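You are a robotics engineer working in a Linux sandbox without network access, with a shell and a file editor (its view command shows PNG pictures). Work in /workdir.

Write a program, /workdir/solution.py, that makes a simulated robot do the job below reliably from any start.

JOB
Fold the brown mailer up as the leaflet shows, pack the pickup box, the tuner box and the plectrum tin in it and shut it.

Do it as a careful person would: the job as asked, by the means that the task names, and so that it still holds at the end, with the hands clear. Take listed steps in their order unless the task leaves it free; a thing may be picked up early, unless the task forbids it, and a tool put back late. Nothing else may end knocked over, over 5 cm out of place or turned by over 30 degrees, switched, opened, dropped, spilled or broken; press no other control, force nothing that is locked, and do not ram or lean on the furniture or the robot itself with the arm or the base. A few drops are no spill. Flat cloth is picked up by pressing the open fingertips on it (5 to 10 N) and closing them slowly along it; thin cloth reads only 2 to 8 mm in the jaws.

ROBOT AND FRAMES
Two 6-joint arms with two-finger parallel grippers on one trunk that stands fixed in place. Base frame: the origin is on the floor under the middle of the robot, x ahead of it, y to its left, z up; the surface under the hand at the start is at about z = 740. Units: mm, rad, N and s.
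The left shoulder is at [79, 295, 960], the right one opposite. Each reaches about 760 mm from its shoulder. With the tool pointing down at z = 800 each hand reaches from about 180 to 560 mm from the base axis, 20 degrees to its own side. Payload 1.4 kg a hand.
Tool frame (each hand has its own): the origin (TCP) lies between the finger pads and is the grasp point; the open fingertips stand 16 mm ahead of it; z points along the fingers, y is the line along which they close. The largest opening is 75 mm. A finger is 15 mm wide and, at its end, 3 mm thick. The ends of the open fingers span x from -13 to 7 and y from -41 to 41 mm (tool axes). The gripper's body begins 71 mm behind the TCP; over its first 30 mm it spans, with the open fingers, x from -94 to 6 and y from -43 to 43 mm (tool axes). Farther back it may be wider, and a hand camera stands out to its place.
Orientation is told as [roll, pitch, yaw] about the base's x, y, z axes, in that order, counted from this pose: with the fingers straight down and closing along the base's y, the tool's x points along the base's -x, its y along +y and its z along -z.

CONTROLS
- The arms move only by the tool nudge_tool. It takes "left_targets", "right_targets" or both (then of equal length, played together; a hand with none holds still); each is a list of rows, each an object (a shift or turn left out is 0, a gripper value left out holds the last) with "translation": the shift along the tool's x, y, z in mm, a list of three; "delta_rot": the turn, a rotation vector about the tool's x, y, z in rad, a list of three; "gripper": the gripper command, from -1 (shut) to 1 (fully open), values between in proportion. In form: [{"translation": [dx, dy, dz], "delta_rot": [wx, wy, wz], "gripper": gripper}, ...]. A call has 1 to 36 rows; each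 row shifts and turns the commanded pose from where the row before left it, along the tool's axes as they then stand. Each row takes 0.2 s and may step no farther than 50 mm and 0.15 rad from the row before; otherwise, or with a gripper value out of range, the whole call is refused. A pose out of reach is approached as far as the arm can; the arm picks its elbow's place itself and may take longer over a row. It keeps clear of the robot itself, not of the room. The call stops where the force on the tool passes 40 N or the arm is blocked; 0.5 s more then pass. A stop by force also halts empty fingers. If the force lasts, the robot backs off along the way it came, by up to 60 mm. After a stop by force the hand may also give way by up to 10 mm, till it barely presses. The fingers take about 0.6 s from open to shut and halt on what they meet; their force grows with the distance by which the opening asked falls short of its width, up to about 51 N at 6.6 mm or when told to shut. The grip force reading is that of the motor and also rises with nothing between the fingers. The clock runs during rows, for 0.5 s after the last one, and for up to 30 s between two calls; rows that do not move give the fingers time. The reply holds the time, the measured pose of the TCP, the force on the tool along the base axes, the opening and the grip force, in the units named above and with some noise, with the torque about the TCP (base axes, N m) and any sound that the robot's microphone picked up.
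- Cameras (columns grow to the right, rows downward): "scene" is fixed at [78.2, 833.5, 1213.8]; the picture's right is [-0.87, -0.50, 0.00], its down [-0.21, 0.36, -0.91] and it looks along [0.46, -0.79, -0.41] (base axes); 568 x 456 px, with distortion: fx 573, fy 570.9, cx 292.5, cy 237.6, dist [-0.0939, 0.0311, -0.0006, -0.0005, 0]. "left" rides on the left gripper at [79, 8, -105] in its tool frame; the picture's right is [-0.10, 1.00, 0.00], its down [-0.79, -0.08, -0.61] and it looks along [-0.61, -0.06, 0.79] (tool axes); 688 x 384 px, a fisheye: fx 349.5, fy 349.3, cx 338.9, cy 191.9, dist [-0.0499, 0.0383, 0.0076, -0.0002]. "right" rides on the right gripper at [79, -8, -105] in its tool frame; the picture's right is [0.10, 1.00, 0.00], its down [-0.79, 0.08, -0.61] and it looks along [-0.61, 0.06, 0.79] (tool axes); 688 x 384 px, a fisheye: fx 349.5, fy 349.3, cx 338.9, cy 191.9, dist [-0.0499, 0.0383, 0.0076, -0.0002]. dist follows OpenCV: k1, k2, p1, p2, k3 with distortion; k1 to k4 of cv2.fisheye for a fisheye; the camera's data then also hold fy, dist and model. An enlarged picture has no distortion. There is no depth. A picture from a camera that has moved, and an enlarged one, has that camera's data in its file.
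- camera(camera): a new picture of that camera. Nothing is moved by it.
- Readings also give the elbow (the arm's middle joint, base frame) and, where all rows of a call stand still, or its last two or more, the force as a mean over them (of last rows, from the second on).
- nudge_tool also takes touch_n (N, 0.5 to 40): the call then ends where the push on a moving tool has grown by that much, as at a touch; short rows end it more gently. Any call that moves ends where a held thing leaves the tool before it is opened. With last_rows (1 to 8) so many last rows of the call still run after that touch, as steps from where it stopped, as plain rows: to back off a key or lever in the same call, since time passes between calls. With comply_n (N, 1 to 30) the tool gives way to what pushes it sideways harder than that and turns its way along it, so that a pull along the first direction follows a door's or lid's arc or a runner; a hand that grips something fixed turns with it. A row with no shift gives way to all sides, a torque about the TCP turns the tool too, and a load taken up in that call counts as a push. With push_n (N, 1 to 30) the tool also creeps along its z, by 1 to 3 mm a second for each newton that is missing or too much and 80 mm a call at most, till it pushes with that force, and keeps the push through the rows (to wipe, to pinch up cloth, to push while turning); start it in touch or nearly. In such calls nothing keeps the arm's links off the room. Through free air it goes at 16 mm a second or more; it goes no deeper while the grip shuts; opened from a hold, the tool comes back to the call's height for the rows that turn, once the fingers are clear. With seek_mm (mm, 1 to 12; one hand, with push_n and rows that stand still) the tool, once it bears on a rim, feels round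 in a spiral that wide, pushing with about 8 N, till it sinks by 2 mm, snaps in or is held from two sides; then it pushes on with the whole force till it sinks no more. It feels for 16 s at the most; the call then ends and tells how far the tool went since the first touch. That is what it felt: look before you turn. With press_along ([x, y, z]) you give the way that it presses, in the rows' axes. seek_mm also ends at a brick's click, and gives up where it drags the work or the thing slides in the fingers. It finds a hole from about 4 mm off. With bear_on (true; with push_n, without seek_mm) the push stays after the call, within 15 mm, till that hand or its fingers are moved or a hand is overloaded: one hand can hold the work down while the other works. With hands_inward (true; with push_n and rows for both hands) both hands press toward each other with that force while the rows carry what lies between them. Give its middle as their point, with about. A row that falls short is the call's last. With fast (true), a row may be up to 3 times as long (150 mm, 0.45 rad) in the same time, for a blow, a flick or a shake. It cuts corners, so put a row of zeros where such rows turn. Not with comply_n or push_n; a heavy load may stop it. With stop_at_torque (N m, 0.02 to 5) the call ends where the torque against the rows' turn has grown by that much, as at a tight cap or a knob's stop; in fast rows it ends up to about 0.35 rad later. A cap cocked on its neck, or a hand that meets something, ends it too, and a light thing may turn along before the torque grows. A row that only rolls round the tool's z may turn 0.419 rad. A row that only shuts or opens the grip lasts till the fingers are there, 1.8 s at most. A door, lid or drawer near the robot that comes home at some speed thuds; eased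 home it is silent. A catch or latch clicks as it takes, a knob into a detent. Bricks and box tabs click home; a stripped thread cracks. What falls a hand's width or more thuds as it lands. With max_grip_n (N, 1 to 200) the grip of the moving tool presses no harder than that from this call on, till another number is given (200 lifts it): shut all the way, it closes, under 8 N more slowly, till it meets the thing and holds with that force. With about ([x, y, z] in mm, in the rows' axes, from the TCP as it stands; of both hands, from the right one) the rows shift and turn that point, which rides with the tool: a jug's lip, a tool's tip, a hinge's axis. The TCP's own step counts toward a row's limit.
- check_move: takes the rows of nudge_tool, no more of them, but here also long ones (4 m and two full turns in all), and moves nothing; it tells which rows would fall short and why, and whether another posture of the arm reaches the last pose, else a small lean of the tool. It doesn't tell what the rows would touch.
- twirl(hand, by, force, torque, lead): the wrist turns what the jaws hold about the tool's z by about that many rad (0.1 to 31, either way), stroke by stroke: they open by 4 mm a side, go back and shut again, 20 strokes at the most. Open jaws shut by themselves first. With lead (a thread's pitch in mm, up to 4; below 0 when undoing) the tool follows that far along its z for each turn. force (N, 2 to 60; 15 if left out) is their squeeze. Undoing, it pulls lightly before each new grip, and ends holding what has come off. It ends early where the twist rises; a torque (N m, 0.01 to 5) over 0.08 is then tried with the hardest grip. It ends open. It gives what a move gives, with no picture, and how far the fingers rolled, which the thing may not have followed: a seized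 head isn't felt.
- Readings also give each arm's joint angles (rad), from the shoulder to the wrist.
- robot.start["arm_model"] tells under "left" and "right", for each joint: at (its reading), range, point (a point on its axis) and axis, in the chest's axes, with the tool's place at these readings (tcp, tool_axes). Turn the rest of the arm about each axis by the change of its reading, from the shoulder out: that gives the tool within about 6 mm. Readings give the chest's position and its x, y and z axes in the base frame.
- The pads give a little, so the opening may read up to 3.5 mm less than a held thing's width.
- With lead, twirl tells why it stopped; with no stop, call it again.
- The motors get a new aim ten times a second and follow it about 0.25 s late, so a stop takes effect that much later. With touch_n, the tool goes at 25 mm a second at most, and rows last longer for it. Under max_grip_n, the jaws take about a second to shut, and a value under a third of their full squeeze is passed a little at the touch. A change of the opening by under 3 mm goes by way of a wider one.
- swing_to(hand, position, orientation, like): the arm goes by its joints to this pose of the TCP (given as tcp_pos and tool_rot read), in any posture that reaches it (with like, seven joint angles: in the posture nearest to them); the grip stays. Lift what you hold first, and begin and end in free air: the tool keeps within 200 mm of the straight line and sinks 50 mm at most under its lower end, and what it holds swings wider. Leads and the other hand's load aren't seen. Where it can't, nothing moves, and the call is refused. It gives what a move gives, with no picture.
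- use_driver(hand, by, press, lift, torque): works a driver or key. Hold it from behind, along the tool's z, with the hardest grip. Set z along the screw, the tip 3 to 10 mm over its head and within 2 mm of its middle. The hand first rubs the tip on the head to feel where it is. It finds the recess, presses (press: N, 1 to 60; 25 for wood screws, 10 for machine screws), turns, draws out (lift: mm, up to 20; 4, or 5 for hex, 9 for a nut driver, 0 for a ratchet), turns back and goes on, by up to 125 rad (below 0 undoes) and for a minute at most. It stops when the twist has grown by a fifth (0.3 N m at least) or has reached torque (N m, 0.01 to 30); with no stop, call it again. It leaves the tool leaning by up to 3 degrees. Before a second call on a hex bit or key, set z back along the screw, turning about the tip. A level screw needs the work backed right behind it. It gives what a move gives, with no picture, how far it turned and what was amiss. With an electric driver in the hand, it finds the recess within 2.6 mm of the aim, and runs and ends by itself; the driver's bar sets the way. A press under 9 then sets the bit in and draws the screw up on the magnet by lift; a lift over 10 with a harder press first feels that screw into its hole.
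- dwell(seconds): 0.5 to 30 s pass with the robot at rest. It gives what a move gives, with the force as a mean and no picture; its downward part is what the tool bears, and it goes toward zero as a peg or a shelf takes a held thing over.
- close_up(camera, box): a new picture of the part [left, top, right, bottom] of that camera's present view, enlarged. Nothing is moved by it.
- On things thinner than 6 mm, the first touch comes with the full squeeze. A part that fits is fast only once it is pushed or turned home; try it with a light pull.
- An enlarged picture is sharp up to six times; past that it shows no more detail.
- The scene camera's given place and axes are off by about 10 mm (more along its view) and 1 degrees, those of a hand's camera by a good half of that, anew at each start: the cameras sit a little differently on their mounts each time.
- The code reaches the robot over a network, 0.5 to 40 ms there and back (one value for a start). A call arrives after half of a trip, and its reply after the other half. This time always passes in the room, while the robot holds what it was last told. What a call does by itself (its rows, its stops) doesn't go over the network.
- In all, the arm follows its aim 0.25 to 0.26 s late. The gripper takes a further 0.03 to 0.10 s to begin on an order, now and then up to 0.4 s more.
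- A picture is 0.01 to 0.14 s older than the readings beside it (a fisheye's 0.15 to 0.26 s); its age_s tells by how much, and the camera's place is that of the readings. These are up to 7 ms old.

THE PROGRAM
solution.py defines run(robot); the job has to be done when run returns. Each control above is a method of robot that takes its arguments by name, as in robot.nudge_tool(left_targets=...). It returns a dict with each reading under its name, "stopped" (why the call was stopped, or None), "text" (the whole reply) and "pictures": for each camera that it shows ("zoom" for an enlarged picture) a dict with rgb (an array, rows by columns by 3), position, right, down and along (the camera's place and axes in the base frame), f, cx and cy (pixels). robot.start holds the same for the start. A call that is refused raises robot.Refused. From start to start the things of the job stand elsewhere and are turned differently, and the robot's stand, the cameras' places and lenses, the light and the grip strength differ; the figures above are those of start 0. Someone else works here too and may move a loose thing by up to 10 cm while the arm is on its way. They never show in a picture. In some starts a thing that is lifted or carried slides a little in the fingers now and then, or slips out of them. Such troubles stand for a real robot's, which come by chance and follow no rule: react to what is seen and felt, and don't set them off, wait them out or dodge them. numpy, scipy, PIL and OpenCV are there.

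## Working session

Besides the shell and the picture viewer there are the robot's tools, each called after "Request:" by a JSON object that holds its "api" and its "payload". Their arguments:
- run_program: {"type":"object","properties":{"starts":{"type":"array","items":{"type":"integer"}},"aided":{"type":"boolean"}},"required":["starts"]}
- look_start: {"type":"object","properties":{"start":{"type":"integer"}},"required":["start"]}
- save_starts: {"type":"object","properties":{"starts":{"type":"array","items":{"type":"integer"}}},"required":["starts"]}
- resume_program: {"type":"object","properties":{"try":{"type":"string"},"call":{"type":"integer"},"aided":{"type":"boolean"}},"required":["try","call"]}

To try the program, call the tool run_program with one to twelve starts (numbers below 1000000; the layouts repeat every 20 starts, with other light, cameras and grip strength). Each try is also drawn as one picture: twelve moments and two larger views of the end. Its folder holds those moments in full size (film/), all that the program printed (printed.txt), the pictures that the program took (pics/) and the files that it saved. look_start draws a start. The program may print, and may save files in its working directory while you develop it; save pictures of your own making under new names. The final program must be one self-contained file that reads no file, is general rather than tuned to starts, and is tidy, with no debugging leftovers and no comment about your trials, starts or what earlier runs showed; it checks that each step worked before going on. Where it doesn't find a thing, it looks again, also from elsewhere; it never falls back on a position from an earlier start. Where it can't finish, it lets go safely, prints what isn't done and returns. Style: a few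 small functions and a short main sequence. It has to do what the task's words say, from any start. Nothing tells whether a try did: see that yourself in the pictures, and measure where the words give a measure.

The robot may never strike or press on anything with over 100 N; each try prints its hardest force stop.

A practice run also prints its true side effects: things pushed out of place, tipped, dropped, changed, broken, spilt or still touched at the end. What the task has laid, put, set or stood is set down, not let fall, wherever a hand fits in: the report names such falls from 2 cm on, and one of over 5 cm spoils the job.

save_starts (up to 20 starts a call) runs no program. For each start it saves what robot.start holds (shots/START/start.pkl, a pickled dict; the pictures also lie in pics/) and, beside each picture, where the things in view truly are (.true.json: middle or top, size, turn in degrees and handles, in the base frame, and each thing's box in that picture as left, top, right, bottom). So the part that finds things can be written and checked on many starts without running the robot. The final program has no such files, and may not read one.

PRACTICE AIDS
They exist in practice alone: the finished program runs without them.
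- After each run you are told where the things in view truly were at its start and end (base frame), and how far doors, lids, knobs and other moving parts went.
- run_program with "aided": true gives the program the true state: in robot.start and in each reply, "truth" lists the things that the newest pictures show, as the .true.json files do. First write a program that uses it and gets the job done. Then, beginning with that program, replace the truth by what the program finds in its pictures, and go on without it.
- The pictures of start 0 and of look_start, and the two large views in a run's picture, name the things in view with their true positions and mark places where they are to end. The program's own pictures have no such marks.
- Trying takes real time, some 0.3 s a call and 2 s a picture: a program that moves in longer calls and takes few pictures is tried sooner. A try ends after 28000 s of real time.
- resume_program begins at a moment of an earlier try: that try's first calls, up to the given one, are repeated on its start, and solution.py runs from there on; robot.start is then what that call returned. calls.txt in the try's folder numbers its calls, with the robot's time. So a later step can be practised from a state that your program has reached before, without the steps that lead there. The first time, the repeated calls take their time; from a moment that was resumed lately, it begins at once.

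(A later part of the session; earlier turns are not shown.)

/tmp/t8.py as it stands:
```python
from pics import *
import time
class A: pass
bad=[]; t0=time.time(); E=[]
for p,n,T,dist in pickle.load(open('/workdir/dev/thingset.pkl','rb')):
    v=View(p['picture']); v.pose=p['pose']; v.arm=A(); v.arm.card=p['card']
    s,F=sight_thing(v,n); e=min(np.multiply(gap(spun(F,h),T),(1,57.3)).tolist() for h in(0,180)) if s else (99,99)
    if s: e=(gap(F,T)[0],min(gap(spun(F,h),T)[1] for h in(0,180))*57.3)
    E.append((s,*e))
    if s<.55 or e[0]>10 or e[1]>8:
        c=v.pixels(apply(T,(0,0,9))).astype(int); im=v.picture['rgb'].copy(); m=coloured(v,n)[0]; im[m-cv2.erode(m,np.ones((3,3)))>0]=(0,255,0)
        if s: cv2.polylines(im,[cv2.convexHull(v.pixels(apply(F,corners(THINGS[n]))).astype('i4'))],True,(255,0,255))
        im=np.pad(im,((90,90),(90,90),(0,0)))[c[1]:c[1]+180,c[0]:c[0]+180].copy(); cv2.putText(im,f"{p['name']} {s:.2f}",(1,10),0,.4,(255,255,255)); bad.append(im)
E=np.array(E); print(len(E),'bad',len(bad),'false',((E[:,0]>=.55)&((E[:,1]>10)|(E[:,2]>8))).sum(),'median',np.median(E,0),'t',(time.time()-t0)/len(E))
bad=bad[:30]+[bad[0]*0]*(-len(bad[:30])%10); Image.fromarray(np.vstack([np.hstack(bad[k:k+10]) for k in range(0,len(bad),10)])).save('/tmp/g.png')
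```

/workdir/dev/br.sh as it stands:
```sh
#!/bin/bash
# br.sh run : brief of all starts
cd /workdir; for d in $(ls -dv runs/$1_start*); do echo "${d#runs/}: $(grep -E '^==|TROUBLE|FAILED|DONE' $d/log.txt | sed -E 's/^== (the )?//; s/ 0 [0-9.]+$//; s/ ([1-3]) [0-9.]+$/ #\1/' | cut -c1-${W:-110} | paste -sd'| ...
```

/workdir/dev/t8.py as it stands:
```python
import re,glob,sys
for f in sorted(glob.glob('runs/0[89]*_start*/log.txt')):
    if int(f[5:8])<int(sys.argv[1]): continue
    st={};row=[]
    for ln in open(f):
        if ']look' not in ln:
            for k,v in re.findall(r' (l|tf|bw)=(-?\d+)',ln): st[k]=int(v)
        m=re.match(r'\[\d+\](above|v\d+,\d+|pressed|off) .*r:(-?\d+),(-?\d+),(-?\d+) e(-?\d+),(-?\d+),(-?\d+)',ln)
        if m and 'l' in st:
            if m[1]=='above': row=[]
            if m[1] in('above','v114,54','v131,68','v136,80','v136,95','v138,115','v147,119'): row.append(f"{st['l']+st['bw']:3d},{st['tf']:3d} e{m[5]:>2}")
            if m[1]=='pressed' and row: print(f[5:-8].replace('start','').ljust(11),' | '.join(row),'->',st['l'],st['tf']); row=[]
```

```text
truly, at the end (base frame, mm): brown mailer middle [396.0, 65.0, 741.0], turned -92.0 degrees; brown mailer right wall top middle [393.0, -20.0, 810.0], turned to 87.8 degrees (shut 90.0, open 0.0); brown mailer left wall top middle [398.0, 150.0, 809.0], turned to 92.8 degrees (shut 90.0, open 0.0); brown mailer left front ear middle [368.0, 151.0, 775.0], turned to 89.9 degrees (shut 90.0, open 0.0); brown mailer right front ear middle [363.0, -19.0, 775.0], turned to 89.4 degrees (shut 90.0, open 0.0); brown mailer right outer wall middle [393.0, -23.0, 776.0], turned to 89.6 degrees (shut 90.0, open 0.0); brown mailer left outer wall middle [398.0, 154.0, 776.0], turned to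 89.6 degrees (shut 90.0, open 0.0); brown mailer right inner wall middle [393.0, -16.0, 777.0], turned to 91.6 degrees (shut 90.0, open 0.0); brown mailer left inner wall middle [398.0, 147.0, 776.0], turned to 86.6 degrees (shut 90.0, open 0.0); brown mailer right lid wing middle [395.0, -6.0, 783.0], turned to 103.1 degrees (shut 90.0, open 0.0); brown mailer left lid wing middle [399.0, 137.0, 783.0], turned to 103.1 degrees (shut 90.0, open 0.0); brown mailer lid middle [396.0, 65.0, 807.0], turned to 91.5 degrees (shut 90.0, open 0.0); brown mailer front wall middle [343.0, 67.0, 775.0], turned to 87.4 degrees (shut 90.0, open 0.0); brown mailer tuck flap middle [347.0, 67.0, 774.0], turned to 88.1 degrees (shut 90.0, open 0.0); brown mailer back wall middle [446.0, 64.0, 776.0], turned to 91.1 degrees (shut 90.0, open 0.0); red plug middle [333.0, -325.0, 747.0], turned -90.0 degrees
truly, parts that move: brown mailer left back ear turns from 90 (shut) to 0 (open) degrees: 0 at the start, -26.1 to 150.3 on the way, 89.5 at the end; brown mailer left outer wall turns from 90 (shut) to 0 (open) degrees: -0 at the start, -0 to 90.4 on the way, 89.6 at the end; brown mailer left wall top turns from 90 (shut) to 0 (open) degrees: -0 at the start, -0 to 94.2 on the way, 92.8 at the end; brown mailer left inner wall turns from 90 (shut) to 0 (open) degrees: -0 at the start, -0 to 137.6 on the way, 86.6 at the end; brown mailer back wall turns from 90 (shut) to 0 (open) degrees: -0 at the start, -0.1 to 145.9 on the way, 91.1 at the end; brown mailer left lid wing turns from 90 (shut) to 0 (open) degrees: 0 at the start, -0.6 to 172 on the way, 103.1 at the end; brown mailer left front ear turns from 90 (shut) to 0 (open) degrees: -0 at the start, -3.9 to 158.6 on the way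, 89.9 at the end; brown mailer right back ear turns from 90 (shut) to 0 (open) degrees: 0 at the start, -26.1 to 141.2 on the way, 89.5 at the end

start 170009: the program ran to its end; ended at 1233 s after 605 calls; force stops 0; side effects: none; picture: runs/095_start170009/film.png
truly, at the start (base frame, mm): brown mailer middle [267.0, 1.0, 741.0], turned -107.0 degrees; pickup box middle [424.0, 263.0, 749.0], turned 32.0 degrees; brown mailer inside top [271.0, 0.0, 743.0], turned -107.0 degrees; tuner box middle [600.0, -200.0, 748.0], turned 57.0 degrees; plectrum tin middle [346.0, -235.0, 748.0], turned 17.0 degrees; brown mailer left outer wall middle [303.0, 118.0, 741.0], turned to -0.0 degrees (shut 90.0, open 0.0); brown mailer left wall top middle [314.0, 154.0, 741.0], turned to -0.0 degrees (shut 90.0, open 0.0); brown mailer left back ear middle [379.0, 79.0, 741.0], turned to 0.0 degrees (shut 90.0, open 0.0); brown mailer right back ear middle [316.0, -127.0, 741.0], turned to 0.0 degrees (shut 90.0, open 0.0); brown mailer right lid wing middle [399.0, -146.0, 741.0], turned to 0.0 degrees (shut 90.0, open 0.0); brown mailer left inner wall middle [324.0, 188.0, 741.0], turned to -0.0 degrees (shut 90.0, open 0.0); brown mailer left front ear middle [218.0, 128.0, 741.0], turned to -0.0 degrees (shut 90.0, open 0.0); red plug middle [333.0, -325.0, 747.0], turned -90.0 degrees; brown mailer right wall top middle [221.0, -152.0, 741.0], turned to -0.0 degrees (shut 90.0, open 0.0); brown mailer back wall middle [349.0, -24.0, 741.0], turned to -0.0 degrees (shut 90.0, open 0.0); brown mailer right inner wall middle [210.0, -187.0, 741.0], turned to -0.0 degrees (shut 90.0, open 0.0)
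truly, at the end (base frame, mm): brown mailer middle [390.0, 48.0, 741.0], turned -92.0 degrees; pickup box middle [402.0, 48.0, 752.0], turned -94.0 degrees; brown mailer inside top [394.0, 48.0, 743.0], turned -92.0 degrees; tuner box middle [405.0, 50.0, 769.0], turned 91.0 degrees; plectrum tin middle [404.0, 51.0, 786.0], turned -92.0 degrees; brown mailer right lid wing middle [401.0, -24.0, 851.0], turned to 102.9 degrees (shut 90.0, open 0.0); brown mailer left lid wing middle [406.0, 119.0, 851.0], turned to 102.9 degrees (shut 90.0, open 0.0); brown mailer right wall top middle [386.0, -37.0, 810.0], turned to 87.8 degrees (shut 90.0, open 0.0); brown mailer left wall top middle [393.0, 133.0, 809.0], turned to 93.3 degrees (shut 90.0, open 0.0); brown mailer right outer wall middle [386.0, -41.0, 776.0], turned to 89.6 degrees (shut 90.0, open 0.0); brown mailer right inner wall middle [387.0, -34.0, 777.0], turned to 91.6 degrees (shut 90.0, open 0.0); brown mailer left outer wall middle [393.0, 136.0, 776.0], turned to 89.6 degrees (shut 90.0, open 0.0); brown mailer tuck flap middle [392.0, 48.0, 927.0], turned to 29.4 degrees (shut 90.0, open 0.0); brown mailer left inner wall middle [393.0, 129.0, 776.0], turned to 86.1 degrees (shut 90.0, open 0.0); brown mailer lid middle [426.0, 46.0, 858.0], turned to 14.3 degrees (shut 90.0, open 0.0); brown mailer front wall middle [339.0, 50.0, 775.0], turned to 91.0 degrees (shut 90.0, open 0.0)
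truly, parts that move: brown mailer left outer wall turns from 90 (shut) to 0 (open) degrees: -0 at the start, -0 to 90.4 on the way, 89.6 at the end; brown mailer left wall top turns from 90 (shut) to 0 (open) degrees: -0 at the start, -0 to 94.3 on the way, 93.3 at the end; brown mailer left back ear turns from 90 (shut) to 0 (open) degrees: 0 at the start, -25.7 to 147.7 on the way, 89.5 at the end; brown mailer right back ear turns from 90 (shut) to 0 (open) degrees: 0 at the start, -25.7 to 137.7 on the way, 89.4 at the end; brown mailer right lid wing turns from 90 (shut) to 0 (open) degrees: 0 at the start, 0 to 172 on the way, 102.9 at the end; brown mailer left inner wall turns from 90 (shut) to 0 (open) degrees: -0 at the start, -0 to 136.1 on the way, 86.1 at the end; brown mailer left front ear turns from 90 (shut) to 0 (open) degrees: -0 at the start, -4.9 to 159.1 on the way, 90 at the end; brown mailer right wall top turns from 90 (shut) to 0 (open) degrees: -0 at the start, -0.1 to 90.4 on the way, 87.8 at the end
Trouble with shutting the lid: INJECT C

start 180003: the program ran to its end; ended at 1339 s after 659 calls; force stops 0; side effects: none; picture: runs/095_start180003/film.png
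truly, at the start (base frame, mm): brown mailer middle [311.0, 18.0, 741.0], turned -112.0 degrees; pickup box middle [516.0, 202.0, 749.0], turned -166.0 degrees; brown mailer inside top [314.0, 17.0, 743.0], turned -112.0 degrees; tuner box middle [367.0, -304.0, 748.0], turned 29.0 degrees; plectrum tin middle [393.0, -217.0, 748.0], turned 9.0 degrees; brown mailer left outer wall middle [357.0, 132.0, 741.0], turned to -0.0 degrees (shut 90.0, open 0.0); brown mailer left front ear middle [273.0, 150.0, 741.0], turned to -0.0 degrees (shut 90.0, open 0.0); brown mailer front wall middle [232.0, 50.0, 741.0], turned to 0.0 degrees (shut 90.0, open 0.0); brown mailer left wall top middle [371.0, 166.0, 741.0], turned to -0.0 degrees (shut 90.0, open 0.0); brown mailer left back ear middle [429.0, 86.0, 741.0], turned to 0.0 degrees (shut 90.0, open 0.0); brown mailer back wall middle [390.0, -14.0, 741.0], turned to -0.0 degrees (shut 90.0, open 0.0); brown mailer left inner wall middle [384.0, 200.0, 741.0], turned to -0.0 degrees (shut 90.0, open 0.0); brown mailer right outer wall middle [264.0, -95.0, 741.0], turned to -0.0 degrees (shut 90.0, open 0.0); brown mailer right front ear middle [192.0, -50.0, 741.0], turned to -0.0 degrees (shut 90.0, open 0.0); brown mailer left lid wing middle [505.0, 49.0, 741.0], turned to 0.0 degrees (shut 90.0, open 0.0); brown mailer lid middle [468.0, -45.0, 741.0], turned to -0.0 degrees (shut 90.0, open 0.0)
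truly, at the end (base frame, mm): brown mailer middle [396.0, 17.0, 741.0], turned -95.0 degrees; pickup box middle [410.0, 17.0, 752.0], turned 85.0 degrees; brown mailer inside top [400.0, 17.0, 743.0], turned -95.0 degrees; tuner box middle [408.0, 19.0, 769.0], turned 85.0 degrees; plectrum tin middle [408.0, 18.0, 786.0], turned 85.0 degrees; brown mailer right lid wing middle [391.0, -54.0, 825.0], turned to 102.9 degrees (shut 90.0, open 0.0); brown mailer right wall top middle [389.0, -68.0, 810.0], turned to 87.8 degrees (shut 90.0, open 0.0); brown mailer left lid wing middle [403.0, 88.0, 825.0], turned to 102.9 degrees (shut 90.0, open 0.0); brown mailer left wall top middle [404.0, 102.0, 809.0], turned to 94.1 degrees (shut 90.0, open 0.0); brown mailer tuck flap middle [346.0, 22.0, 878.0], turned to 41.1 degrees (shut 90.0, open 0.0); brown mailer right outer wall middle [388.0, -71.0, 776.0], turned to 89.6 degrees (shut 90.0, open 0.0); brown mailer right inner wall middle [389.0, -64.0, 777.0], turned to 91.6 degrees (shut 90.0, open 0.0); brown mailer left outer wall middle [404.0, 106.0, 776.0], turned to 89.6 degrees (shut 90.0, open 0.0); brown mailer left inner wall middle [403.0, 98.0, 776.0], turned to 85.3 degrees (shut 90.0, open 0.0); brown mailer lid middle [413.0, 16.0, 843.0], turned to 49.4 degrees (shut 90.0, open 0.0); brown mailer front wall middle [345.0, 22.0, 775.0], turned to 91.1 degrees (shut 90.0, open 0.0)
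truly, parts that move: brown mailer left outer wall turns from 90 (shut) to 0 (open) degrees: -0 at the start, -0 to 90.4 on the way, 89.6 at the end; brown mailer left front ear turns from 90 (shut) to 0 (open) degrees: -0 at the start, -0.5 to 155.8 on the way, 89.9 at the end; brown mailer front wall turns from 90 (shut) to 0 (open) degrees: 0 at the start, 0 to 134.5 on the way, 91.1 at the end; brown mailer left wall top turns from 90 (shut) to 0 (open) degrees: -0 at the start, -0 to 98.1 on the way, 94.1 at the end; brown mailer left back ear turns from 90 (shut) to 0 (open) degrees: 0 at the start, -25.6 to 148.7 on the way, 89.4 at the end; brown mailer back wall turns from 90 (shut) to 0 (open) degrees: -0 at the start, -0.1 to 145.8 on the way, 88.1 at the end; brown mailer left inner wall turns from 90 (shut) to 0 (open) degrees: -0 at the start, -0 to 107.9 on the way, 85.3 at the end; brown mailer right outer wall turns from 90 (shut) to 0 (open) degrees: -0 at the start, -0 to 90.4 on the way, 89.6 at the end
Trouble with shutting the lid: INJECT B

start 190006: the program ran to its end; ended at 1097 s after 525 calls; force stops 0; side effects: none; picture: runs/095_start190006/film.png
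truly, at the start (base frame, mm): brown mailer middle [374.0, -3.0, 741.0], turned -84.0 degrees; pickup box middle [516.0, 251.0, 749.0], turned 51.0 degrees; brown mailer inside top [378.0, -3.0, 743.0], turned -84.0 degrees; tuner box middle [513.0, -213.0, 748.0], turned -7.0 degrees; plectrum tin middle [654.0, -186.0, 748.0], turned 161.0 degrees; brown mailer left front ear middle [279.0, 95.0, 741.0], turned to -0.0 degrees (shut 90.0, open 0.0); brown mailer left outer wall middle [361.0, 119.0, 741.0], turned to -0.0 degrees (shut 90.0, open 0.0); brown mailer left wall top middle [357.0, 156.0, 741.0], turned to -0.0 degrees (shut 90.0, open 0.0); brown mailer left inner wall middle [353.0, 192.0, 741.0], turned to -0.0 degrees (shut 90.0, open 0.0); brown mailer front wall middle [289.0, -12.0, 741.0], turned to 0.0 degrees (shut 90.0, open 0.0); brown mailer left back ear middle [446.0, 113.0, 741.0], turned to 0.0 degrees (shut 90.0, open 0.0); brown mailer right front ear middle [302.0, -119.0, 741.0], turned to -0.0 degrees (shut 90.0, open 0.0); brown mailer right outer wall middle [387.0, -125.0, 741.0], turned to -0.0 degrees (shut 90.0, open 0.0); brown mailer right wall top middle [391.0, -162.0, 741.0], turned to -0.0 degrees (shut 90.0, open 0.0); brown mailer back wall middle [459.0, 6.0, 741.0], turned to -0.0 degrees (shut 90.0, open 0.0); brown mailer right inner wall middle [395.0, -198.0, 741.0], turned to -0.0 degrees (shut 90.0, open 0.0)
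truly, at the end (base frame, mm): brown mailer middle [382.0, 55.0, 741.0], turned -89.0 degrees; brown mailer left wall top middle [381.0, 140.0, 809.0], turned to 93.9 degrees (shut 90.0, open 0.0); brown mailer right wall top middle [383.0, -30.0, 810.0], turned to 90.2 degrees (shut 90.0, open 0.0); brown mailer left outer wall middle [381.0, 144.0, 776.0], turned to 89.6 degrees (shut 90.0, open 0.0); brown mailer right outer wall middle [384.0, -33.0, 776.0], turned to 89.6 degrees (shut 90.0, open 0.0); brown mailer left inner wall middle [381.0, 137.0, 776.0], turned to 85.5 degrees (shut 90.0, open 0.0); brown mailer left lid wing middle [383.0, 127.0, 783.0], turned to 103.2 degrees (shut 90.0, open 0.0); brown mailer right inner wall middle [383.0, -26.0, 776.0], turned to 89.2 degrees (shut 90.0, open 0.0); brown mailer right lid wing middle [385.0, -16.0, 783.0], turned to 103.2 degrees (shut 90.0, open 0.0); brown mailer lid middle [383.0, 55.0, 807.0], turned to 91.5 degrees (shut 90.0, open 0.0); brown mailer front wall middle [330.0, 55.0, 775.0], turned to 89.1 degrees (shut 90.0, open 0.0); brown mailer tuck flap middle [333.0, 55.0, 774.0], turned to 88.1 degrees (shut 90.0, open 0.0); brown mailer back wall middle [433.0, 56.0, 776.0], turned to 91.1 degrees (shut 90.0, open 0.0); red patch lead middle [334.0, -355.0, 743.0]; red plug middle [433.0, -325.0, 747.0], turned -90.0 degrees; red plug middle [433.0, -385.0, 747.0], turned -90.0 degrees
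truly, parts that move: brown mailer left front ear turns from 90 (shut) to 0 (open) degrees: -0 at the start, -6.4 to 160.9 on the way, 90 at the end; brown mailer left outer wall turns from 90 (shut) to 0 (open) degrees: -0 at the start, -0 to 90.5 on the way, 89.6 at the end; brown mailer left wall top turns from 90 (shut) to 0 (open) degrees: -0 at the start, -0.1 to 94.4 on the way, 93.9 at the end; brown mailer left inner wall turns from 90 (shut) to 0 (open) degrees: -0 at the start, -0.1 to 109.8 on the way, 85.5 at the end; brown mailer front wall turns from 90 (shut) to 0 (open) degrees: 0 at the start, 0 to 138.1 on the way, 89.1 at the end; brown mailer left back ear turns from 90 (shut) to 0 (open) degrees: 0 at the start, -21.2 to 145.2 on the way, 89.5 at the end; brown mailer right front ear turns from 90 (shut) to 0 (open) degrees: -0 at the start, -6.4 to 152.5 on the way, 89.4 at the end; brown mailer right outer wall turns from 90 (shut) to 0 (open) degrees: -0 at the start, -0 to 90.4 on the way, 89.6 at the end

start 200010: the program ran to its end; ended at 1182 s after 544 calls; force stops 0; side effects: none; picture: runs/095_start200010/film.png
truly, at the start (base frame, mm): brown mailer middle [395.0, 79.0, 741.0], turned -104.0 degrees; pickup box middle [557.0, 275.0, 749.0], turned -118.0 degrees; brown mailer inside top [399.0, 78.0, 743.0], turned -104.0 degrees; tuner box middle [462.0, -190.0, 748.0], turned -165.0 degrees; plectrum tin middle [612.0, -156.0, 748.0], turned 160.0 degrees; brown mailer front wall middle [313.0, 100.0, 741.0], turned to 0.0 degrees (shut 90.0, open 0.0); yellow power lead middle [334.0, -475.0, 743.0]; brown mailer left front ear middle [339.0, 204.0, 741.0], turned to -0.0 degrees (shut 90.0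, open 0.0); red patch lead middle [334.0, -355.0, 743.0]; brown mailer left outer wall middle [424.0, 198.0, 741.0], turned to -0.0 degrees (shut 90.0, open 0.0); yellow plug middle [423.0, -445.0, 745.0], turned -90.0 degrees; brown mailer left wall top middle [433.0, 235.0, 741.0], turned to -0.0 degrees (shut 90.0, open 0.0); yellow plug middle [423.0, -505.0, 745.0], turned -90.0 degrees; brown mailer right front ear middle [288.0, -5.0, 741.0], turned to -0.0 degrees (shut 90.0, open 0.0); red plug middle [433.0, -385.0, 747.0], turned -90.0 degrees; brown mailer left inner wall middle [442.0, 270.0, 741.0], turned to -0.0 degrees (shut 90.0, open 0.0)
truly, at the end (base frame, mm): brown mailer middle [448.0, 86.0, 741.0], turned -71.0 degrees; pickup box middle [471.0, 84.0, 752.0], turned 110.0 degrees; brown mailer inside top [452.0, 87.0, 743.0], turned -71.0 degrees; tuner box middle [470.0, 95.0, 769.0], turned -69.0 degrees; plectrum tin middle [470.0, 93.0, 786.0], turned -63.0 degrees; brown mailer left lid wing middle [432.0, 156.0, 845.0], turned to 102.9 degrees (shut 90.0, open 0.0); brown mailer left wall top middle [420.0, 166.0, 809.0], turned to 92.4 degrees (shut 90.0, open 0.0); brown mailer left front ear middle [392.0, 156.0, 775.0], turned to 89.5 degrees (shut 90.0, open 0.0); brown mailer left outer wall middle [419.0, 169.0, 776.0], turned to 89.6 degrees (shut 90.0, open 0.0); brown mailer left inner wall middle [421.0, 163.0, 776.0], turned to 87.0 degrees (shut 90.0, open 0.0); brown mailer tuck flap middle [428.0, 79.0, 902.0], turned to 62.9 degrees (shut 90.0, open 0.0); brown mailer right lid wing middle [478.0, 21.0, 845.0], turned to 103.5 degrees (shut 90.0, open 0.0); brown mailer right wall top middle [476.0, 5.0, 810.0],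 turned to 82.5 degrees (shut 90.0, open 0.0); brown mailer right front ear middle [447.0, -5.0, 775.0], turned to 89.6 degrees (shut 90.0, open 0.0); brown mailer lid middle [476.0, 95.0, 855.0], turned to 23.2 degrees (shut 90.0, open 0.0); brown mailer right outer wall middle [477.0, 2.0, 776.0], turned to 89.6 degrees (shut 90.0, open 0.0)
truly, parts that move: brown mailer front wall turns from 90 (shut) to 0 (open) degrees: 0 at the start, 0 to 135.8 on the way, 87.2 at the end; brown mailer left front ear turns from 90 (shut) to 0 (open) degrees: -0 at the start, -2.5 to 158.7 on the way, 89.5 at the end; brown mailer left outer wall turns from 90 (shut) to 0 (open) degrees: -0 at the start, -0 to 90.4 on the way, 89.6 at the end; brown mailer left wall top turns from 90 (shut) to 0 (open) degrees: -0 at the start, -0 to 94.3 on the way, 92.4 at the end; brown mailer right front ear turns from 90 (shut) to 0 (open) degrees: -0 at the start, -2.5 to 161.2 on the way, 89.6 at the end; brown mailer left inner wall turns from 90 (shut) to 0 (open) degrees: -0 at the start, -0 to 136.2 on the way, 87 at the end; brown mailer right inner wall turns from 90 (shut) to 0 (open) degrees: -0 at the start, -0 to 132.5 on the way, 96.9 at the end; brown mailer right outer wall turns from 90 (shut) to 0 (open) degrees: -0 at the start, -0 to 90.5 on the way, 89.6 at the end
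Trouble with shutting the lid: INJECT C
Trouble with shutting the lid: the card is not in the fingers
Trouble with shutting the lid: the mailer is not to be seen
Trouble with shutting the lid: the mailer is not to be seen

start 210008: the program ran to its end; ended at 1057 s after 498 calls; force stops 0; side effects: none; picture: runs/095_start210008/film.png
truly, at the start (base frame, mm): brown mailer middle [371.0, 98.0, 741.0], turned -89.0 degrees; pickup box middle [505.0, 267.0, 749.0], turned -151.0 degrees; brown mailer inside top [375.0, 98.0, 743.0], turned -89.0 degrees; tuner box middle [508.0, -139.0, 748.0], turned -100.0 degrees; plectrum tin middle [597.0, -168.0, 748.0], turned 74.0 degrees; yellow plug middle [373.0, -505.0, 745.0], turned -90.0 degrees; yellow plug middle [373.0, -445.0, 745.0], turned -90.0 degrees; white plug middle [373.0, -566.0, 745.0], turned -90.0 degrees; yellow power lead middle [284.0, -475.0, 743.0]; red plug middle [383.0, -385.0, 747.0], turned -90.0 degrees; brown mailer front wall middle [286.0, 96.0, 741.0], turned to 0.0 degrees (shut 90.0, open 0.0); red patch lead middle [284.0, -355.0, 743.0]; brown mailer left front ear middle [285.0, 204.0, 741.0], turned to -0.0 degrees (shut 90.0, open 0.0); red plug middle [383.0, -325.0, 747.0], turned -90.0 degrees; brown mailer left outer wall middle [369.0, 220.0, 741.0], turned to -0.0 degrees (shut 90.0, open 0.0); brown mailer right front ear middle [289.0, -12.0, 741.0], turned to -0.0 degrees (shut 90.0, open 0.0)
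truly, at the end (base frame, mm): brown mailer middle [386.0, 54.0, 741.0], turned -91.0 degrees; brown mailer right wall top middle [385.0, -31.0, 810.0], turned to 88.7 degrees (shut 90.0, open 0.0); brown mailer left wall top middle [388.0, 140.0, 809.0], turned to 92.8 degrees (shut 90.0, open 0.0); brown mailer right outer wall middle [385.0, -34.0, 776.0], turned to 89.6 degrees (shut 90.0, open 0.0); brown mailer right lid wing middle [386.0, -17.0, 787.0], turned to 103.0 degrees (shut 90.0, open 0.0); brown mailer left outer wall middle [388.0, 143.0, 776.0], turned to 89.6 degrees (shut 90.0, open 0.0); brown mailer left lid wing middle [388.0, 126.0, 787.0], turned to 103.1 degrees (shut 90.0, open 0.0); brown mailer lid middle [388.0, 54.0, 812.0], turned to 87.2 degrees (shut 90.0, open 0.0); brown mailer tuck flap middle [338.0, 55.0, 783.0], turned to 92.4 degrees (shut 90.0, open 0.0); brown mailer front wall middle [335.0, 55.0, 775.0], turned to 90.0 degrees (shut 90.0, open 0.0); brown mailer back wall middle [438.0, 53.0, 776.0], turned to 90.4 degrees (shut 90.0, open 0.0); red plug middle [383.0, -325.0, 747.0], turned -90.0 degrees; red patch lead middle [284.0, -355.0, 743.0]; red plug middle [383.0, -385.0, 747.0], turned -90.0 degrees; teal t-shirt middle [371.0, 551.0, 784.0]; yellow plug middle [373.0, -445.0, 745.0], turned -90.0 degrees
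truly, parts that move: brown mailer front wall turns from 90 (shut) to 0 (open) degrees: 0 at the start, 0 to 136.7 on the way, 90 at the end; brown mailer left front ear turns from 90 (shut) to 0 (open) degrees: -0 at the start, -3.9 to 157.7 on the way, 89.8 at the end; brown mailer left outer wall turns from 90 (shut) to 0 (open) degrees: -0 at the start, -0 to 90.5 on the way, 89.6 at the end; brown mailer right front ear turns from 90 (shut) to 0 (open) degrees: -0 at the start, -3.9 to 159.6 on the way, 89.5 at the end; brown mailer left inner wall turns from 90 (shut) to 0 (open) degrees: -0 at the start, -0 to 136.4 on the way, 86.6 at the end; brown mailer left wall top turns from 90 (shut) to 0 (open) degrees: -0 at the start, -0 to 94.4 on the way, 92.8 at the end; brown mailer left back ear turns from 90 (shut) to 0 (open) degrees: 0 at the start, -25.7 to 149 on the way, 89.5 at the end; brown mailer right outer wall turns from 90 (shut) to 0 (open) degrees: -0 at the start, -0.1 to 90.5 on the way, 89.6 at the end

start 220016: the program ran to its end; ended at 929 s after 422 calls; force stops 0; side effects: none; picture: runs/095_start220016/film.png
truly, at the start (base frame, mm): brown mailer middle [309.0, 84.0, 741.0], turned -96.0 degrees; pickup box middle [484.0, 276.0, 749.0], turned -115.0 degrees; brown mailer inside top [313.0, 83.0, 743.0], turned -96.0 degrees; tuner box middle [464.0, -130.0, 748.0], turned 97.0 degrees; plectrum tin middle [571.0, -206.0, 748.0], turned 114.0 degrees; brown mailer left wall top middle [326.0, 243.0, 741.0], turned to -0.0 degrees (shut 90.0, open 0.0); brown mailer left outer wall middle [322.0, 206.0, 741.0], turned to -0.0 degrees (shut 90.0, open 0.0); brown mailer left back ear middle [404.0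, 182.0, 741.0], turned to 0.0 degrees (shut 90.0, open 0.0); brown mailer left inner wall middle [330.0, 279.0, 741.0], turned to -0.0 degrees (shut 90.0, open 0.0); brown mailer left lid wing middle [488.0, 167.0, 741.0], turned to 0.0 degrees (shut 90.0, open 0.0); brown mailer left front ear middle [237.0, 200.0, 741.0], turned to -0.0 degrees (shut 90.0, open 0.0); yellow plug middle [323.0, -445.0, 745.0], turned -90.0 degrees; yellow power lead middle [235.0, -475.0, 743.0]; red plug middle [333.0, -385.0, 747.0], turned -90.0 degrees; yellow plug middle [323.0, -505.0, 745.0], turned -90.0 degrees; brown mailer back wall middle [394.0, 74.0, 741.0], turned to -0.0 degrees (shut 90.0, open 0.0)
truly, at the end (base frame, mm): brown mailer middle [391.0, 75.0, 741.0], turned -89.0 degrees; pickup box middle [496.0, 302.0, 749.0], turned -180.0 degrees; brown mailer inside top [395.0, 76.0, 743.0], turned -89.0 degrees; tuner box middle [476.0, -205.0, 748.0], turned -2.0 degrees; plectrum tin middle [571.0, -206.0, 748.0], turned 114.0 degrees; brown mailer right inner wall middle [393.0, -26.0, 815.0], turned to 78.9 degrees (shut 90.0, open 0.0); brown mailer right wall top middle [393.0, -56.0, 799.0], turned to 25.2 degrees (shut 90.0, open 0.0); brown mailer left front ear middle [356.0, 165.0, 777.0], turned to 77.6 degrees (shut 90.0, open 0.0); brown mailer right front ear middle [359.0, -10.0, 777.0], turned to 90.0 degrees (shut 90.0, open 0.0); brown mailer right lid wing middle [465.0, -25.0, 857.0], turned to 12.0 degrees (shut 90.0, open 0.0); brown mailer left lid wing middle [467.0, 179.0, 856.0], turned to 0.1 degrees (shut 90.0, open 0.0); brown mailer right outer wall middle [393.0, -34.0, 768.0], turned to 51.9 degrees (shut 90.0, open 0.0);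 brown mailer left inner wall middle [388.0, 272.0, 743.0], turned to 0.2 degrees (shut 90.0, open 0.0); brown mailer left wall top middle [388.0, 235.0, 742.0], turned to 0.4 degrees (shut 90.0, open 0.0); brown mailer left outer wall middle [389.0, 198.0, 742.0], turned to 0.5 degrees (shut 90.0, open 0.0); brown mailer left back ear middle [426.0, 163.0, 778.0], turned to 85.6 degrees (shut 90.0, open 0.0)
truly, parts that move: brown mailer left wall top turns from 90 (shut) to 0 (open) degrees: -0 at the start, -0 to 0.6 on the way, 0.4 at the end; brown mailer left outer wall turns from 90 (shut) to 0 (open) degrees: -0 at the start, -0 to 3.2 on the way, 0.5 at the end; brown mailer left back ear turns from 90 (shut) to 0 (open) degrees: 0 at the start, -10.4 to 144.6 on the way, 85.6 at the end; brown mailer left inner wall turns from 90 (shut) to 0 (open) degrees: -0 at the start, -0.1 to 0.3 on the way, 0.2 at the end; brown mailer left lid wing turns from 90 (shut) to 0 (open) degrees: 0 at the start, 0 to 0.5 on the way, 0.1 at the end; brown mailer left front ear turns from 90 (shut) to 0 (open) degrees: -0 at the start, -6.4 to 159.1 on the way, 77.6 at the end; brown mailer back wall turns from 90 (shut) to 0 (open) degrees: -0 at the start, -0 to 145 on the way, 77.5 at the end; brown mailer right inner wall turns from 90 (shut) to 0 (open) degrees: -0 at the start, -0.1 to 134.9 on the way, 78.9 at the end
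Trouble with the right side: INJECT side
```

```bash
cd /workdir; W=60 dev/br.sh 095 | sed 's/making room|back wall|front wall|//; s/packing the pickup box|packing the tuner box|packing the plectrum tin/pack/'; sed -i 's/v131,68/v130,70/; s/v136,80/v135,82/' dev/t8.py; python3 dev/t8.py 95; sed -n '/== shutting the lid 0/,$p' runs/095_start210008/log.txt | sed -E 's/ (pb|tb|pt)@[^ ]+//g' | cut -c1-150 | grep -v ']c[0-9]'
```

```text
095_start110012: left ears|right ears|right side|left side|pack|lid's wings|shutting the lid|DONE 1038.9
095_start120013: left ears|right ears|right side|left side|packing the pickup box|packing the pickup box #1|packing the tuner box|packing the plectrum tin|lid's wings|shutting the lid|TROUBLE INJECT C|shutting the lid #1|DONE 1298.5
095_start130015: left ears|right ears|right side|left side|pack|lid's wings|shutting the lid|TROUBLE INJECT B|shutting the lid #1|shutting the lid #2|shutting the lid #3|FAILED it does not come out as it should 1255.9
095_start140017: left ears|right ears|right side|left side|pack|lid's wings|shutting the lid|TROUBLE INJECT A|shutting the lid #1|DONE 1071.2
095_start150018: left ears|right ears|right side|left side|pack|lid's wings|shutting the lid|TROUBLE INJECT A|shutting the lid #1|TROUBLE the mailer is not to be seen|shutting the lid #2|TROUBLE the mailer is not to be seen|shutting the lid #3|TROUBLE the mailer is not to be seen|FAILED it does not come out as it should 1239.2
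095_start160019: left ears|right ears|right side|left side|pack|lid's wings|shutting the lid|DONE 1072.3
095_start170009: left ears|right ears|right side|left side|pack|lid's wings|shutting the lid|TROUBLE INJECT C|shutting the lid #1|shutting the lid #2|shutting the lid #3|FAILED it does not come out as it should 1230.3
095_start180003: left ears|right ears|right side|left side|pack|lid's wings|shutting the lid|TROUBLE INJECT B|shutting the lid #1|shutting the lid #2|shutting the lid #3|FAILED it does not come out as it should 1335.9
095_start190006: left ears|right ears|right side|left side|pack|lid's wings|shutting the lid|DONE 1094.5
095_start200010: left ears|right ears|right side|left side|pack|lid's wings|shutting the lid|TROUBLE INJECT C|shutting the lid #1|TROUBLE the card is not in the fingers|shutting the lid #2|TROUBLE the mailer is not to be seen|shutting the lid #3|TROUBLE the mailer is not to be seen|FAILED it does not come out as it should 1160.4
095_start210008: left ears|right ears|right side|left side|pack|lid's wings|shutting the lid|DONE 1054.3
095_start220016: left ears|right ears|right side|TROUBLE INJECT side|right side #1|right side #2|right side #3|FAILED it does not come out as it should 928.2
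095_110012  100, 50 e 0 | 109, 70 e 1 | 122, 86 e 4 | 128, 93 e 4 | 124,110 e10 | 133,115 e 2 | 152,115 e 2 -> 94 85
095_120013  124, 65 e 2 | 124, 65 e-3 | 135, 68 e 1 | 141, 78 e-0 | 141, 91 e 1 | 145,113 e 2 | 154,111 e-1 -> 92 88
095_130015   99, 41 e 1 | 118, 52 e-2 | 137, 59 e-1 | 143, 66 e-3 | 145, 76 e-4 | 157, 78 e-8 | 175, 36 e-6 -> 92 24
095_130015   97, 44 e 1 |  97, 44 e 3 | 111, 44 e13 |  99, 44 e32 | 115, 44 e24 | 109, 57 e21 | 117, 60 e21 -> 20 66
095_130015  102, 48 e 1 | 118, 54 e-1 | 137, 62 e-0 | 143, 71 e-1 | 146, 80 e-2 | 158, 83 e-9 | 170, 75 e-13 -> 89 37
095_140017  116, 58 e 1 | 116, 58 e-1 | 134, 71 e 2 | 134, 88 e 1 | 137, 98 e 4 | 140,115 e 3 | 150,115 e 1 -> 92 88
095_160019   99, 50 e 2 | 109, 70 e 0 | 123, 84 e 3 | 128, 91 e 4 | 131,100 e 6 | 131,115 e 3 | 150,115 e 3 -> 92 88
095_170009  129, 55 e-3 | 129, 55 e-1 | 140, 57 e 2 | 147, 64 e-1 | 152, 75 e-2 | 161, 82 e-10 | 172, 75 e-12 -> 87 46
095_170009  140, 46 e-1 | 140, 46 e-1 | 149, 49 e 3 | 157, 54 e 0 | 165, 60 e 3 | 174, 56 e-4 | 177, 40 e-3 -> 87 39
095_170009   99, 39 e-1 |  99, 39 e 1 | 118, 37 e12 | 118, 37 e15 | 118, 37 e18 | 111, 56 e20 | 117, 58 e19 -> 21 64
095_180003  101, 41 e 3 | 121, 49 e-5 | 139, 56 e-4 | 144, 64 e-4 | 146, 75 e-5 | 162, 65 e-10 | 174, 56 e-12 -> 90 29
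095_180003   98, 40 e 1 | 100, 40 e 1 | 122, 31 e 3 | 122, 31 e 7 | 120, 31 e13 | 113, 55 e17 | 115, 66 e17 -> 22 63
095_180003   99, 44 e 2 | 117, 54 e-3 | 135, 61 e-3 | 141, 69 e-3 | 143, 80 e-2 | 151, 89 e-5 | 161, 83 e-12 -> 89 36
095_190006  103, 43 e 1 | 112, 61 e 0 | 128, 77 e 1 | 136, 82 e-1 | 136, 94 e-1 | 139,115 e 2 | 150,115 e-1 -> 92 88
095_210008  100, 45 e-2 | 109, 64 e 1 | 124, 81 e 3 | 131, 88 e 2 | 131,100 e 3 | 129,115 e 2 | 149,115 e-2 -> 87 92
== shutting the lid 0 983.2
[456]hold l:-3,86,60 e-1,3,-3 F-5,5,25 w14 r:-82,-174,171 e0,-0,1 F1,1,-0 w74 bm@386,59,741,-1,0 lwt=94 liw=86
[457]bear l:-3,85,61 e-1,2,-3 F-2,4,23 w14 r:-82,-174,171 e0,-0,1 F0,-0,-1 w74 
[460]look [394.   60.5  -1.3] q30 | err [-0.3 -0.2 -0.5]
[461] l:-2,88,61 e-1,2,-3 F-1,4,23 w14 r:71,-47,197 e-1,-1,5 F-1,-1,0 w60
[462]gripped l:-2,88,61 e-1,2,-3 F-1,4,24 w14 r:72,-46,190 e0,0,-2 F-1,-1,0 w2 
   FAR 1 right [363.1   0.7 898. ] 6.5 [ 0.8  0.4  2.8 -1.5  1.2 -1.3]
[471]let go l:-2,88,61 e-1,2,-3 F-1,4,24 w14 r:-20,-112,184 e3,2,-4 F2,2,-2 w44 bw=91
[472] l:-2,88,61 e-1,1,-3 F-0,4,23 w14 r:-81,-171,165 e-0,1,-5 F-0,0,-0 w75 tf=45
[474]look [395.   59.   -2.3] q28 b=90 l=14 f=38 rw=104 | err [ 1.7 -0.6 -0.5]
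[475]above l:-5,89,61 e-0,1,-3 F-1,3,22 w14 r:32,-2,213 e-2,-2,-0 F-1,-2,-2 w75 
[476]v114,54 l:-5,89,61 e-0,1,-3 F-1,4,24 w14 r:5,1,173 e1,1,2 F-2,-3,1 w75 tf=64 l=18
[477]v130,70 l:-5,88,60 e-0,1,-3 F-0,5,23 w14 r:-21,0,136 e3,0,2 F1,-1,2 w64 tf=81 l=33
[478]v135,82 l:-4,88,60 e-0,1,-3 F-1,4,24 w14 r:-23,-1,119 e2,-1,1 F-1,-0,3 w64 tf=88 l=40
[479]v136,95 l:-4,88,60 e-0,1,-3 F-0,5,23 w14 r:-18,1,114 e3,1,3 F-1,0,3 w60 tf=100
[480]v136,108 l:-4,88,60 e-0,1,-3 F-2,4,22 w14 r:-10,2,111 e5,2,5 F1,1,3 w58 bm@386,58,741,-2,0 tf=113 l=38
[481]v138,115 l:-4,88,60 e-0,1,-3 F-1,4,23 w14 r:-10,2,108 e2,2,6 F-3,-1,4 w55 tf=115 rwt=89
   [482] left the tool
[483]v141,119 l:-4,88,60 e-0,1,-3 F-1,5,23 w14 r:-14,3,99 e-2,3,2 F-2,0,3 w51 l=50
[484]v147,119 l:-4,88,60 e-0,1,-3 F-1,5,23 w14 r:-18,3,90 e-2,3,-0 F-3,-1,4 w52 l=58
[485]v155,119 l:-4,88,60 e-0,0,-3 F-1,5,23 w14 r:-18,2,80 e-2,2,-0 F-4,1,5 w51 l=67
[486]off flap l:-4,88,60 e-0,0,-3 F-2,5,23 w14 r:-20,-1,79 e3,-1,-2 F-1,-1,4 w66 bm@386,57,741,-2,0 tf=106
[487]pressed l:-4,88,60 e-0,1,-3 F-2,3,23 w14 r:-25,-2,72 e11,-2,1 F1,1,5 w74 l=87 tf=92
[488]off l:-4,88,60 e-0,0,-3 F-1,4,23 w14 r:-35,-3,162 e1,-3,-6 F-1,-0,-0 w74 
[489] l:-5,83,66 e-0,-4,2 F2,2,0 w12 r:-35,-3,163 e1,-3,-6 F1,-0,-1 w74 bm@387,54,741,-1,0
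[490] l:-7,99,69 e-2,-4,-3 F-1,-1,0 w12 r:-35,-3,163 e1,-3,-6 F-1,-0,1 w74 bm@386,54,741,-1,0
[497]look [395.   55.   -1.3] q34 l=88 f=84 lw=103 | err [ 0.7 -0.6 -0.5] f:92
DONE 1054.3
```

```bash
cd /workdir; grep -h ']pressed\|]off flap' runs/08[7-9]*/log.txt runs/09*/log.txt | sed -E 's/ (pb|tb|pt|bm)@[^ ]+//g' | grep -A1 'off flap.* l=[78]' | grep pressed | cut -c1-130
```

```text
[479]pressed r:-31,-2,71 e5,-2,-0 F0,-0,5 w72 l=92 tf=88
[488]pressed r:-29,-2,70 e7,-1,-1 F1,0,4 w75 l=92 tf=87
[547]pressed l:-5,86,61 e-0,1,-3 F-1,4,22 w14 r:-28,-2,69 e7,-2,-2 F0,0,6 w74 l=96 tf=83
[498]pressed l:-3,89,59 e0,1,-5 F0,2,20 w14 r:-31,-1,70 e5,-1,-1 F-1,-1,6 w74 l=92 tf=87
[612]pressed l:-5,87,62 e0,2,-2 F-0,3,21 w13 r:-36,-2,76 e1,-2,6 F-1,1,10 w74 l=89 tf=37
[521]pressed l:-5,87,60 e-2,-1,-4 F-2,4,21 w14 r:-37,-2,77 e-0,-2,6 F-5,-3,8 w74 l=87 tf=46
[549]pressed l:-2,86,60 e-0,2,-4 F-0,3,23 w14 r:-35,4,76 e1,4,5 F-3,-2,10 w74 tf=39
[648]pressed l:-4,87,59 e-1,1,-4 F0,2,21 w14 r:-41,-1,77 e-4,-1,6 F-3,-0,9 w74 tf=36 l=89
```

```bash
cd /workdir; for s in 150018 200010 190006; do echo "--- $s"; sed -n '/INJECT S/,$p' runs/095_start$s/log.txt | sed -E 's/ (pb|tb|pt)@[^ ]+//g; s/r:[^ ]+ e[^ ]+ F[^ ]+ w[0-9]+ //' | cut -c1-140 | head -16; done; echo; sed -n '/== packing the pickup box 0/,/== packing the tuner/p' runs/095_start120013/log.txt | grep -E 'sight|pick|packed|look|grasped|lifted|set' | sed -E 's/ e[^ ]+ F[^ ]+//g' | cut -c1-150
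```

```text
--- 150018
INJECT S
[527]gripped l:-98,162,168 e-1,-0,-2 F1,-0,-1 w75 bm@362,-10,741,-9,0 rlw=172 l=27
[528]stood l:-98,162,168 e-1,-0,-2 F1,1,0 w75 bm@367,-10,759,-9,17 l=10
[529] l:-99,163,169 e-2,-0,-1 F-1,0,0 w75 bm@367,-10,759,-9,16
[531]pic
[531]look NOT SEEN [np.float64(0.15533634499080748), np.float64(0.16154914699516457)]
[532] l:-101,116,217 e1,-1,2 F0,0,-1 w75 rwt=89
[534]pic
[534]look NOT SEEN [np.float64(0.18310553069385402), np.float64(0.1788242785006807)]
[535] l:-74,202,197 e-0,-0,2 F-1,-0,-1 w75 bm@367,-11,758,-9,16
[537]look NOT SEEN [np.float64(0.11137508829041169), np.float64(0.14532110323030814)]
TROUBLE the mailer is not to be seen
[538]pic trouble
[539] l:-74,203,197 e0,0,0 F-0,-1,0 w75 r:71,-66,115 e1,-0,1 F-1,-1,-2 w4
[542] l:-85,250,282 e0,2,-4 F-0,-0,-1 w75 bm@367,-11,758,-8,16
   FAR 2 left [ 329.1  267.3 1042.9] 10.8 [-0.2  0.1  1.6  1.5  0.9 -0.2]
--- 200010
INJECT S
[476] l:-89,173,167 e-1,3,-3 F0,0,-1 w75 bm@405,77,741,-4,0
[477]gripped l:-89,173,167 e-1,3,-3 F0,1,-1 w75 
TROUBLE the card is not in the fingers
[491]look [397.   81.5  -4.7] q32 rw=100 | err [-1.  -2.1 -1.7] rbe:90 ri:96
== shutting the lid 2 1054.9
[492] l:-102,144,172 e1,-1,2 F1,0,1 w75 rwt=83
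[493]gripped l:-102,144,172 e0,-1,2 F1,-0,0 w75 bm@403,81,741,-7,0 rlw=172 l=39
[494]stood l:-102,144,172 e0,-1,2 F-1,0,0 w75 bm@406,83,754,-9,14 l=11
[497]look NOT SEEN [np.float64(0.184546163149125), np.float64(0.18443965319820121)]
[498] l:-103,114,214 e1,1,-1 F0,1,-0 w75 r:70,-70,118 e3,2,3 F0,1,-0 w4
[500]pic
[500]look NOT SEEN [np.float64(0.19701647921739907), np.float64(0.1605585048162675)]
[501] l:-76,200,197 e-1,1,2 F-1,-1,-1 w75 r:70,-71,118 e3,2,3 F-1,1,0 w4
[503]look NOT SEEN [np.float64(0.1297994907689971), np.float64(0.15244699053926647)]
TROUBLE the mailer is not to be seen
--- 190006
INJECT S
[440]gripped l:40,69,118 e1,1,-0 F-1,-0,0 w3 bm@363,50,742,7,0 llw=172
[441]stood l:60,68,117 e-3,-0,2 F-3,0,1 w3 bm@379,49,742,7,1
[442] l:60,67,117 e-3,-1,2 F-1,-0,0 w3 r:-93,-166,170 e-1,1,0 F-1,1,0 w75
[444]pic bm@380,49,742,7,1
[444]look [380.5  47.    8. ] q29 l=2 | err [ 1.3 -2.4  0.8] lfe:89 lw:172
[445]dragged l:61,30,118 e3,1,3 F-3,-0,0 w3 bm@363,38,742,-16,0 bw=85
[446] l:61,30,118 e3,1,3 F-2,-1,0 w3 bm@363,39,742,-16,0
[448]look [361.5  36.5 -15.3] q30 | err [ 0.3 -2.6  0.4] lfe:89 lw:172
[449]dragged l:55,64,118 e7,4,3 F2,-0,1 w3 bm@361,37,741,-15,0
[452]pic
[452]look [359.  35. -15.] q30 | err [-0.4 -2.3 -0.2] lfe:89 lw:172
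[453] l:63,150,151 e0,-0,-2 F2,1,-0 w44 llw=104 l=1
   FAR 4 left [466.9 183.4 905.5] 27.3 [ 0.   0.8  1.2  1.5  0.6 -2. ]
[458]look [359.5  36.  -15. ] q30 lw=102 rw=102 | err [-0.2 -1.2 -0.2] lfe:89
back again

== packing the pickup box 0 776.3
pick pickup box 1 0 18 12 25.7
   sight pickup box 100.0 [520.   52.7  47.7] true [517.2  54.5  47.9] z749.0 t0
[353]look [386.  -69.5  -2. ] q33 | err [-0.1 -2.8  0.1]
[357]look [ 385.  -139.1    0. ] q33 rw=8 | err [-4.3 -3.5  0.1]
[363]look [ 386.5 -138.1    0. ] q33 rw=11 | err [-1.8 -2.4  0.1]
pick pickup box 1 2 0 22 39.4
   sight pickup box 0.0  true [517.2  54.5  47.9] z749.0 t0
pick pickup box 1 2 0 12 38.0
   sight pickup box 0.0  true [517.2  54.5  47.9] z749.0 t0
pick pickup box 1 2 0 12 38.0
   sight pickup box 0.0  true [517.2  54.5  47.9] z749.0 t0
pick pickup box 1 2 0 12 38.0
   sight pickup box 0.0  true [517.2  54.5  47.9] z749.0 t0
pick pickup box 1 2 0 12 38.0
[409]grasped l:131,189,16 w43 r:-84,-161,228 w75 bm@405,-138,741,-5,0
[410]lifted l:127,191,44 w43 r:-84,-161,228 w75 pb@525,50,778,137,1
[412]set l:130,299,16 w43 r:-84,-161,228 w75 pb@533,154,749,89,0
   sight pickup box 100.0 [522.1 159.7  -0.4] true [518.4 161.5  -0.1] z749.0 t0
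[424]look [ 390.5 -142.1   -1.3] q32 lw=2 | err [-2.8 -3.6 -0.3]
[428]look [386.5 -72.    0.7] q33 | err [-1.8 -2.3 -0.3]
[434]look [386.5 -71.5   0.3] q34 rw=11 | err [-1.8 -1.8 -0.6]
pick pickup box 1 2 0 12 -2.9
   sight pickup box 100.0 [522.3 162.   -0.3] true [518.4 161.5  -0.1] z749.0 t0
   sight pickup box 100.0 [522.3 161.8  -0.2] true [518.4 161.5  -0.1] z749.0 t0
[443]grasped l:130,231,5 w43 r:-87,-227,229 w75 pb@533,153,749,89,0
[444]lifted l:128,232,35 w43 r:-87,-227,229 w75 pb@531,154,779,89,1
[449]look [386.  -73.5   0. ] q32 | err [-2.3 -3.8 -0.9]
   packed pickup box 0.0  true [445.4 163.3  -5.1] z749.0 t0
[458]look [386.5 -72.    0.3] q34 rw=9 | err [-1.8 -2.3 -0.6]
== packing the pickup box 1 953.4
pick pickup box 1 2 0 12 -2.9
   sight pickup box 0.0  true [445.4 163.3  -5.1] z749.0 t0
pick pickup box 1 2 0 12 -2.9
   sight pickup box 100.0 [448.2 163.6 174.3] true [445.4 163.3  -5.1] z749.0 t0
   sight pickup box 100.0 [448.2 164.  174.4] true [445.4 163.3  -5.1] z749.0 t0
[477]grasped l:59,240,3 w43 r:-87,-230,228 w75 pb@461,161,749,83,0
[478]lifted l:58,241,34 w43 r:-87,-230,228 w75 pb@460,162,779,83,1
[482]look [386.  -74.    0.3] q32 l=-4 | err [-2.3 -4.3 -0.6]
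[484]set l:15,0,14 w43 r:-85,-169,172 w75 pb@411,-82,757,-1,12
   packed pickup box 97.1 [17.4 -5.4 89.5] true [402.3 -76.5 -90.1] z752.0 t0
[496]look [388.5 -72.    0.3] q33 f=85 l=-7 rw=10 | err [ 0.2 -2.3 -0.6]
```

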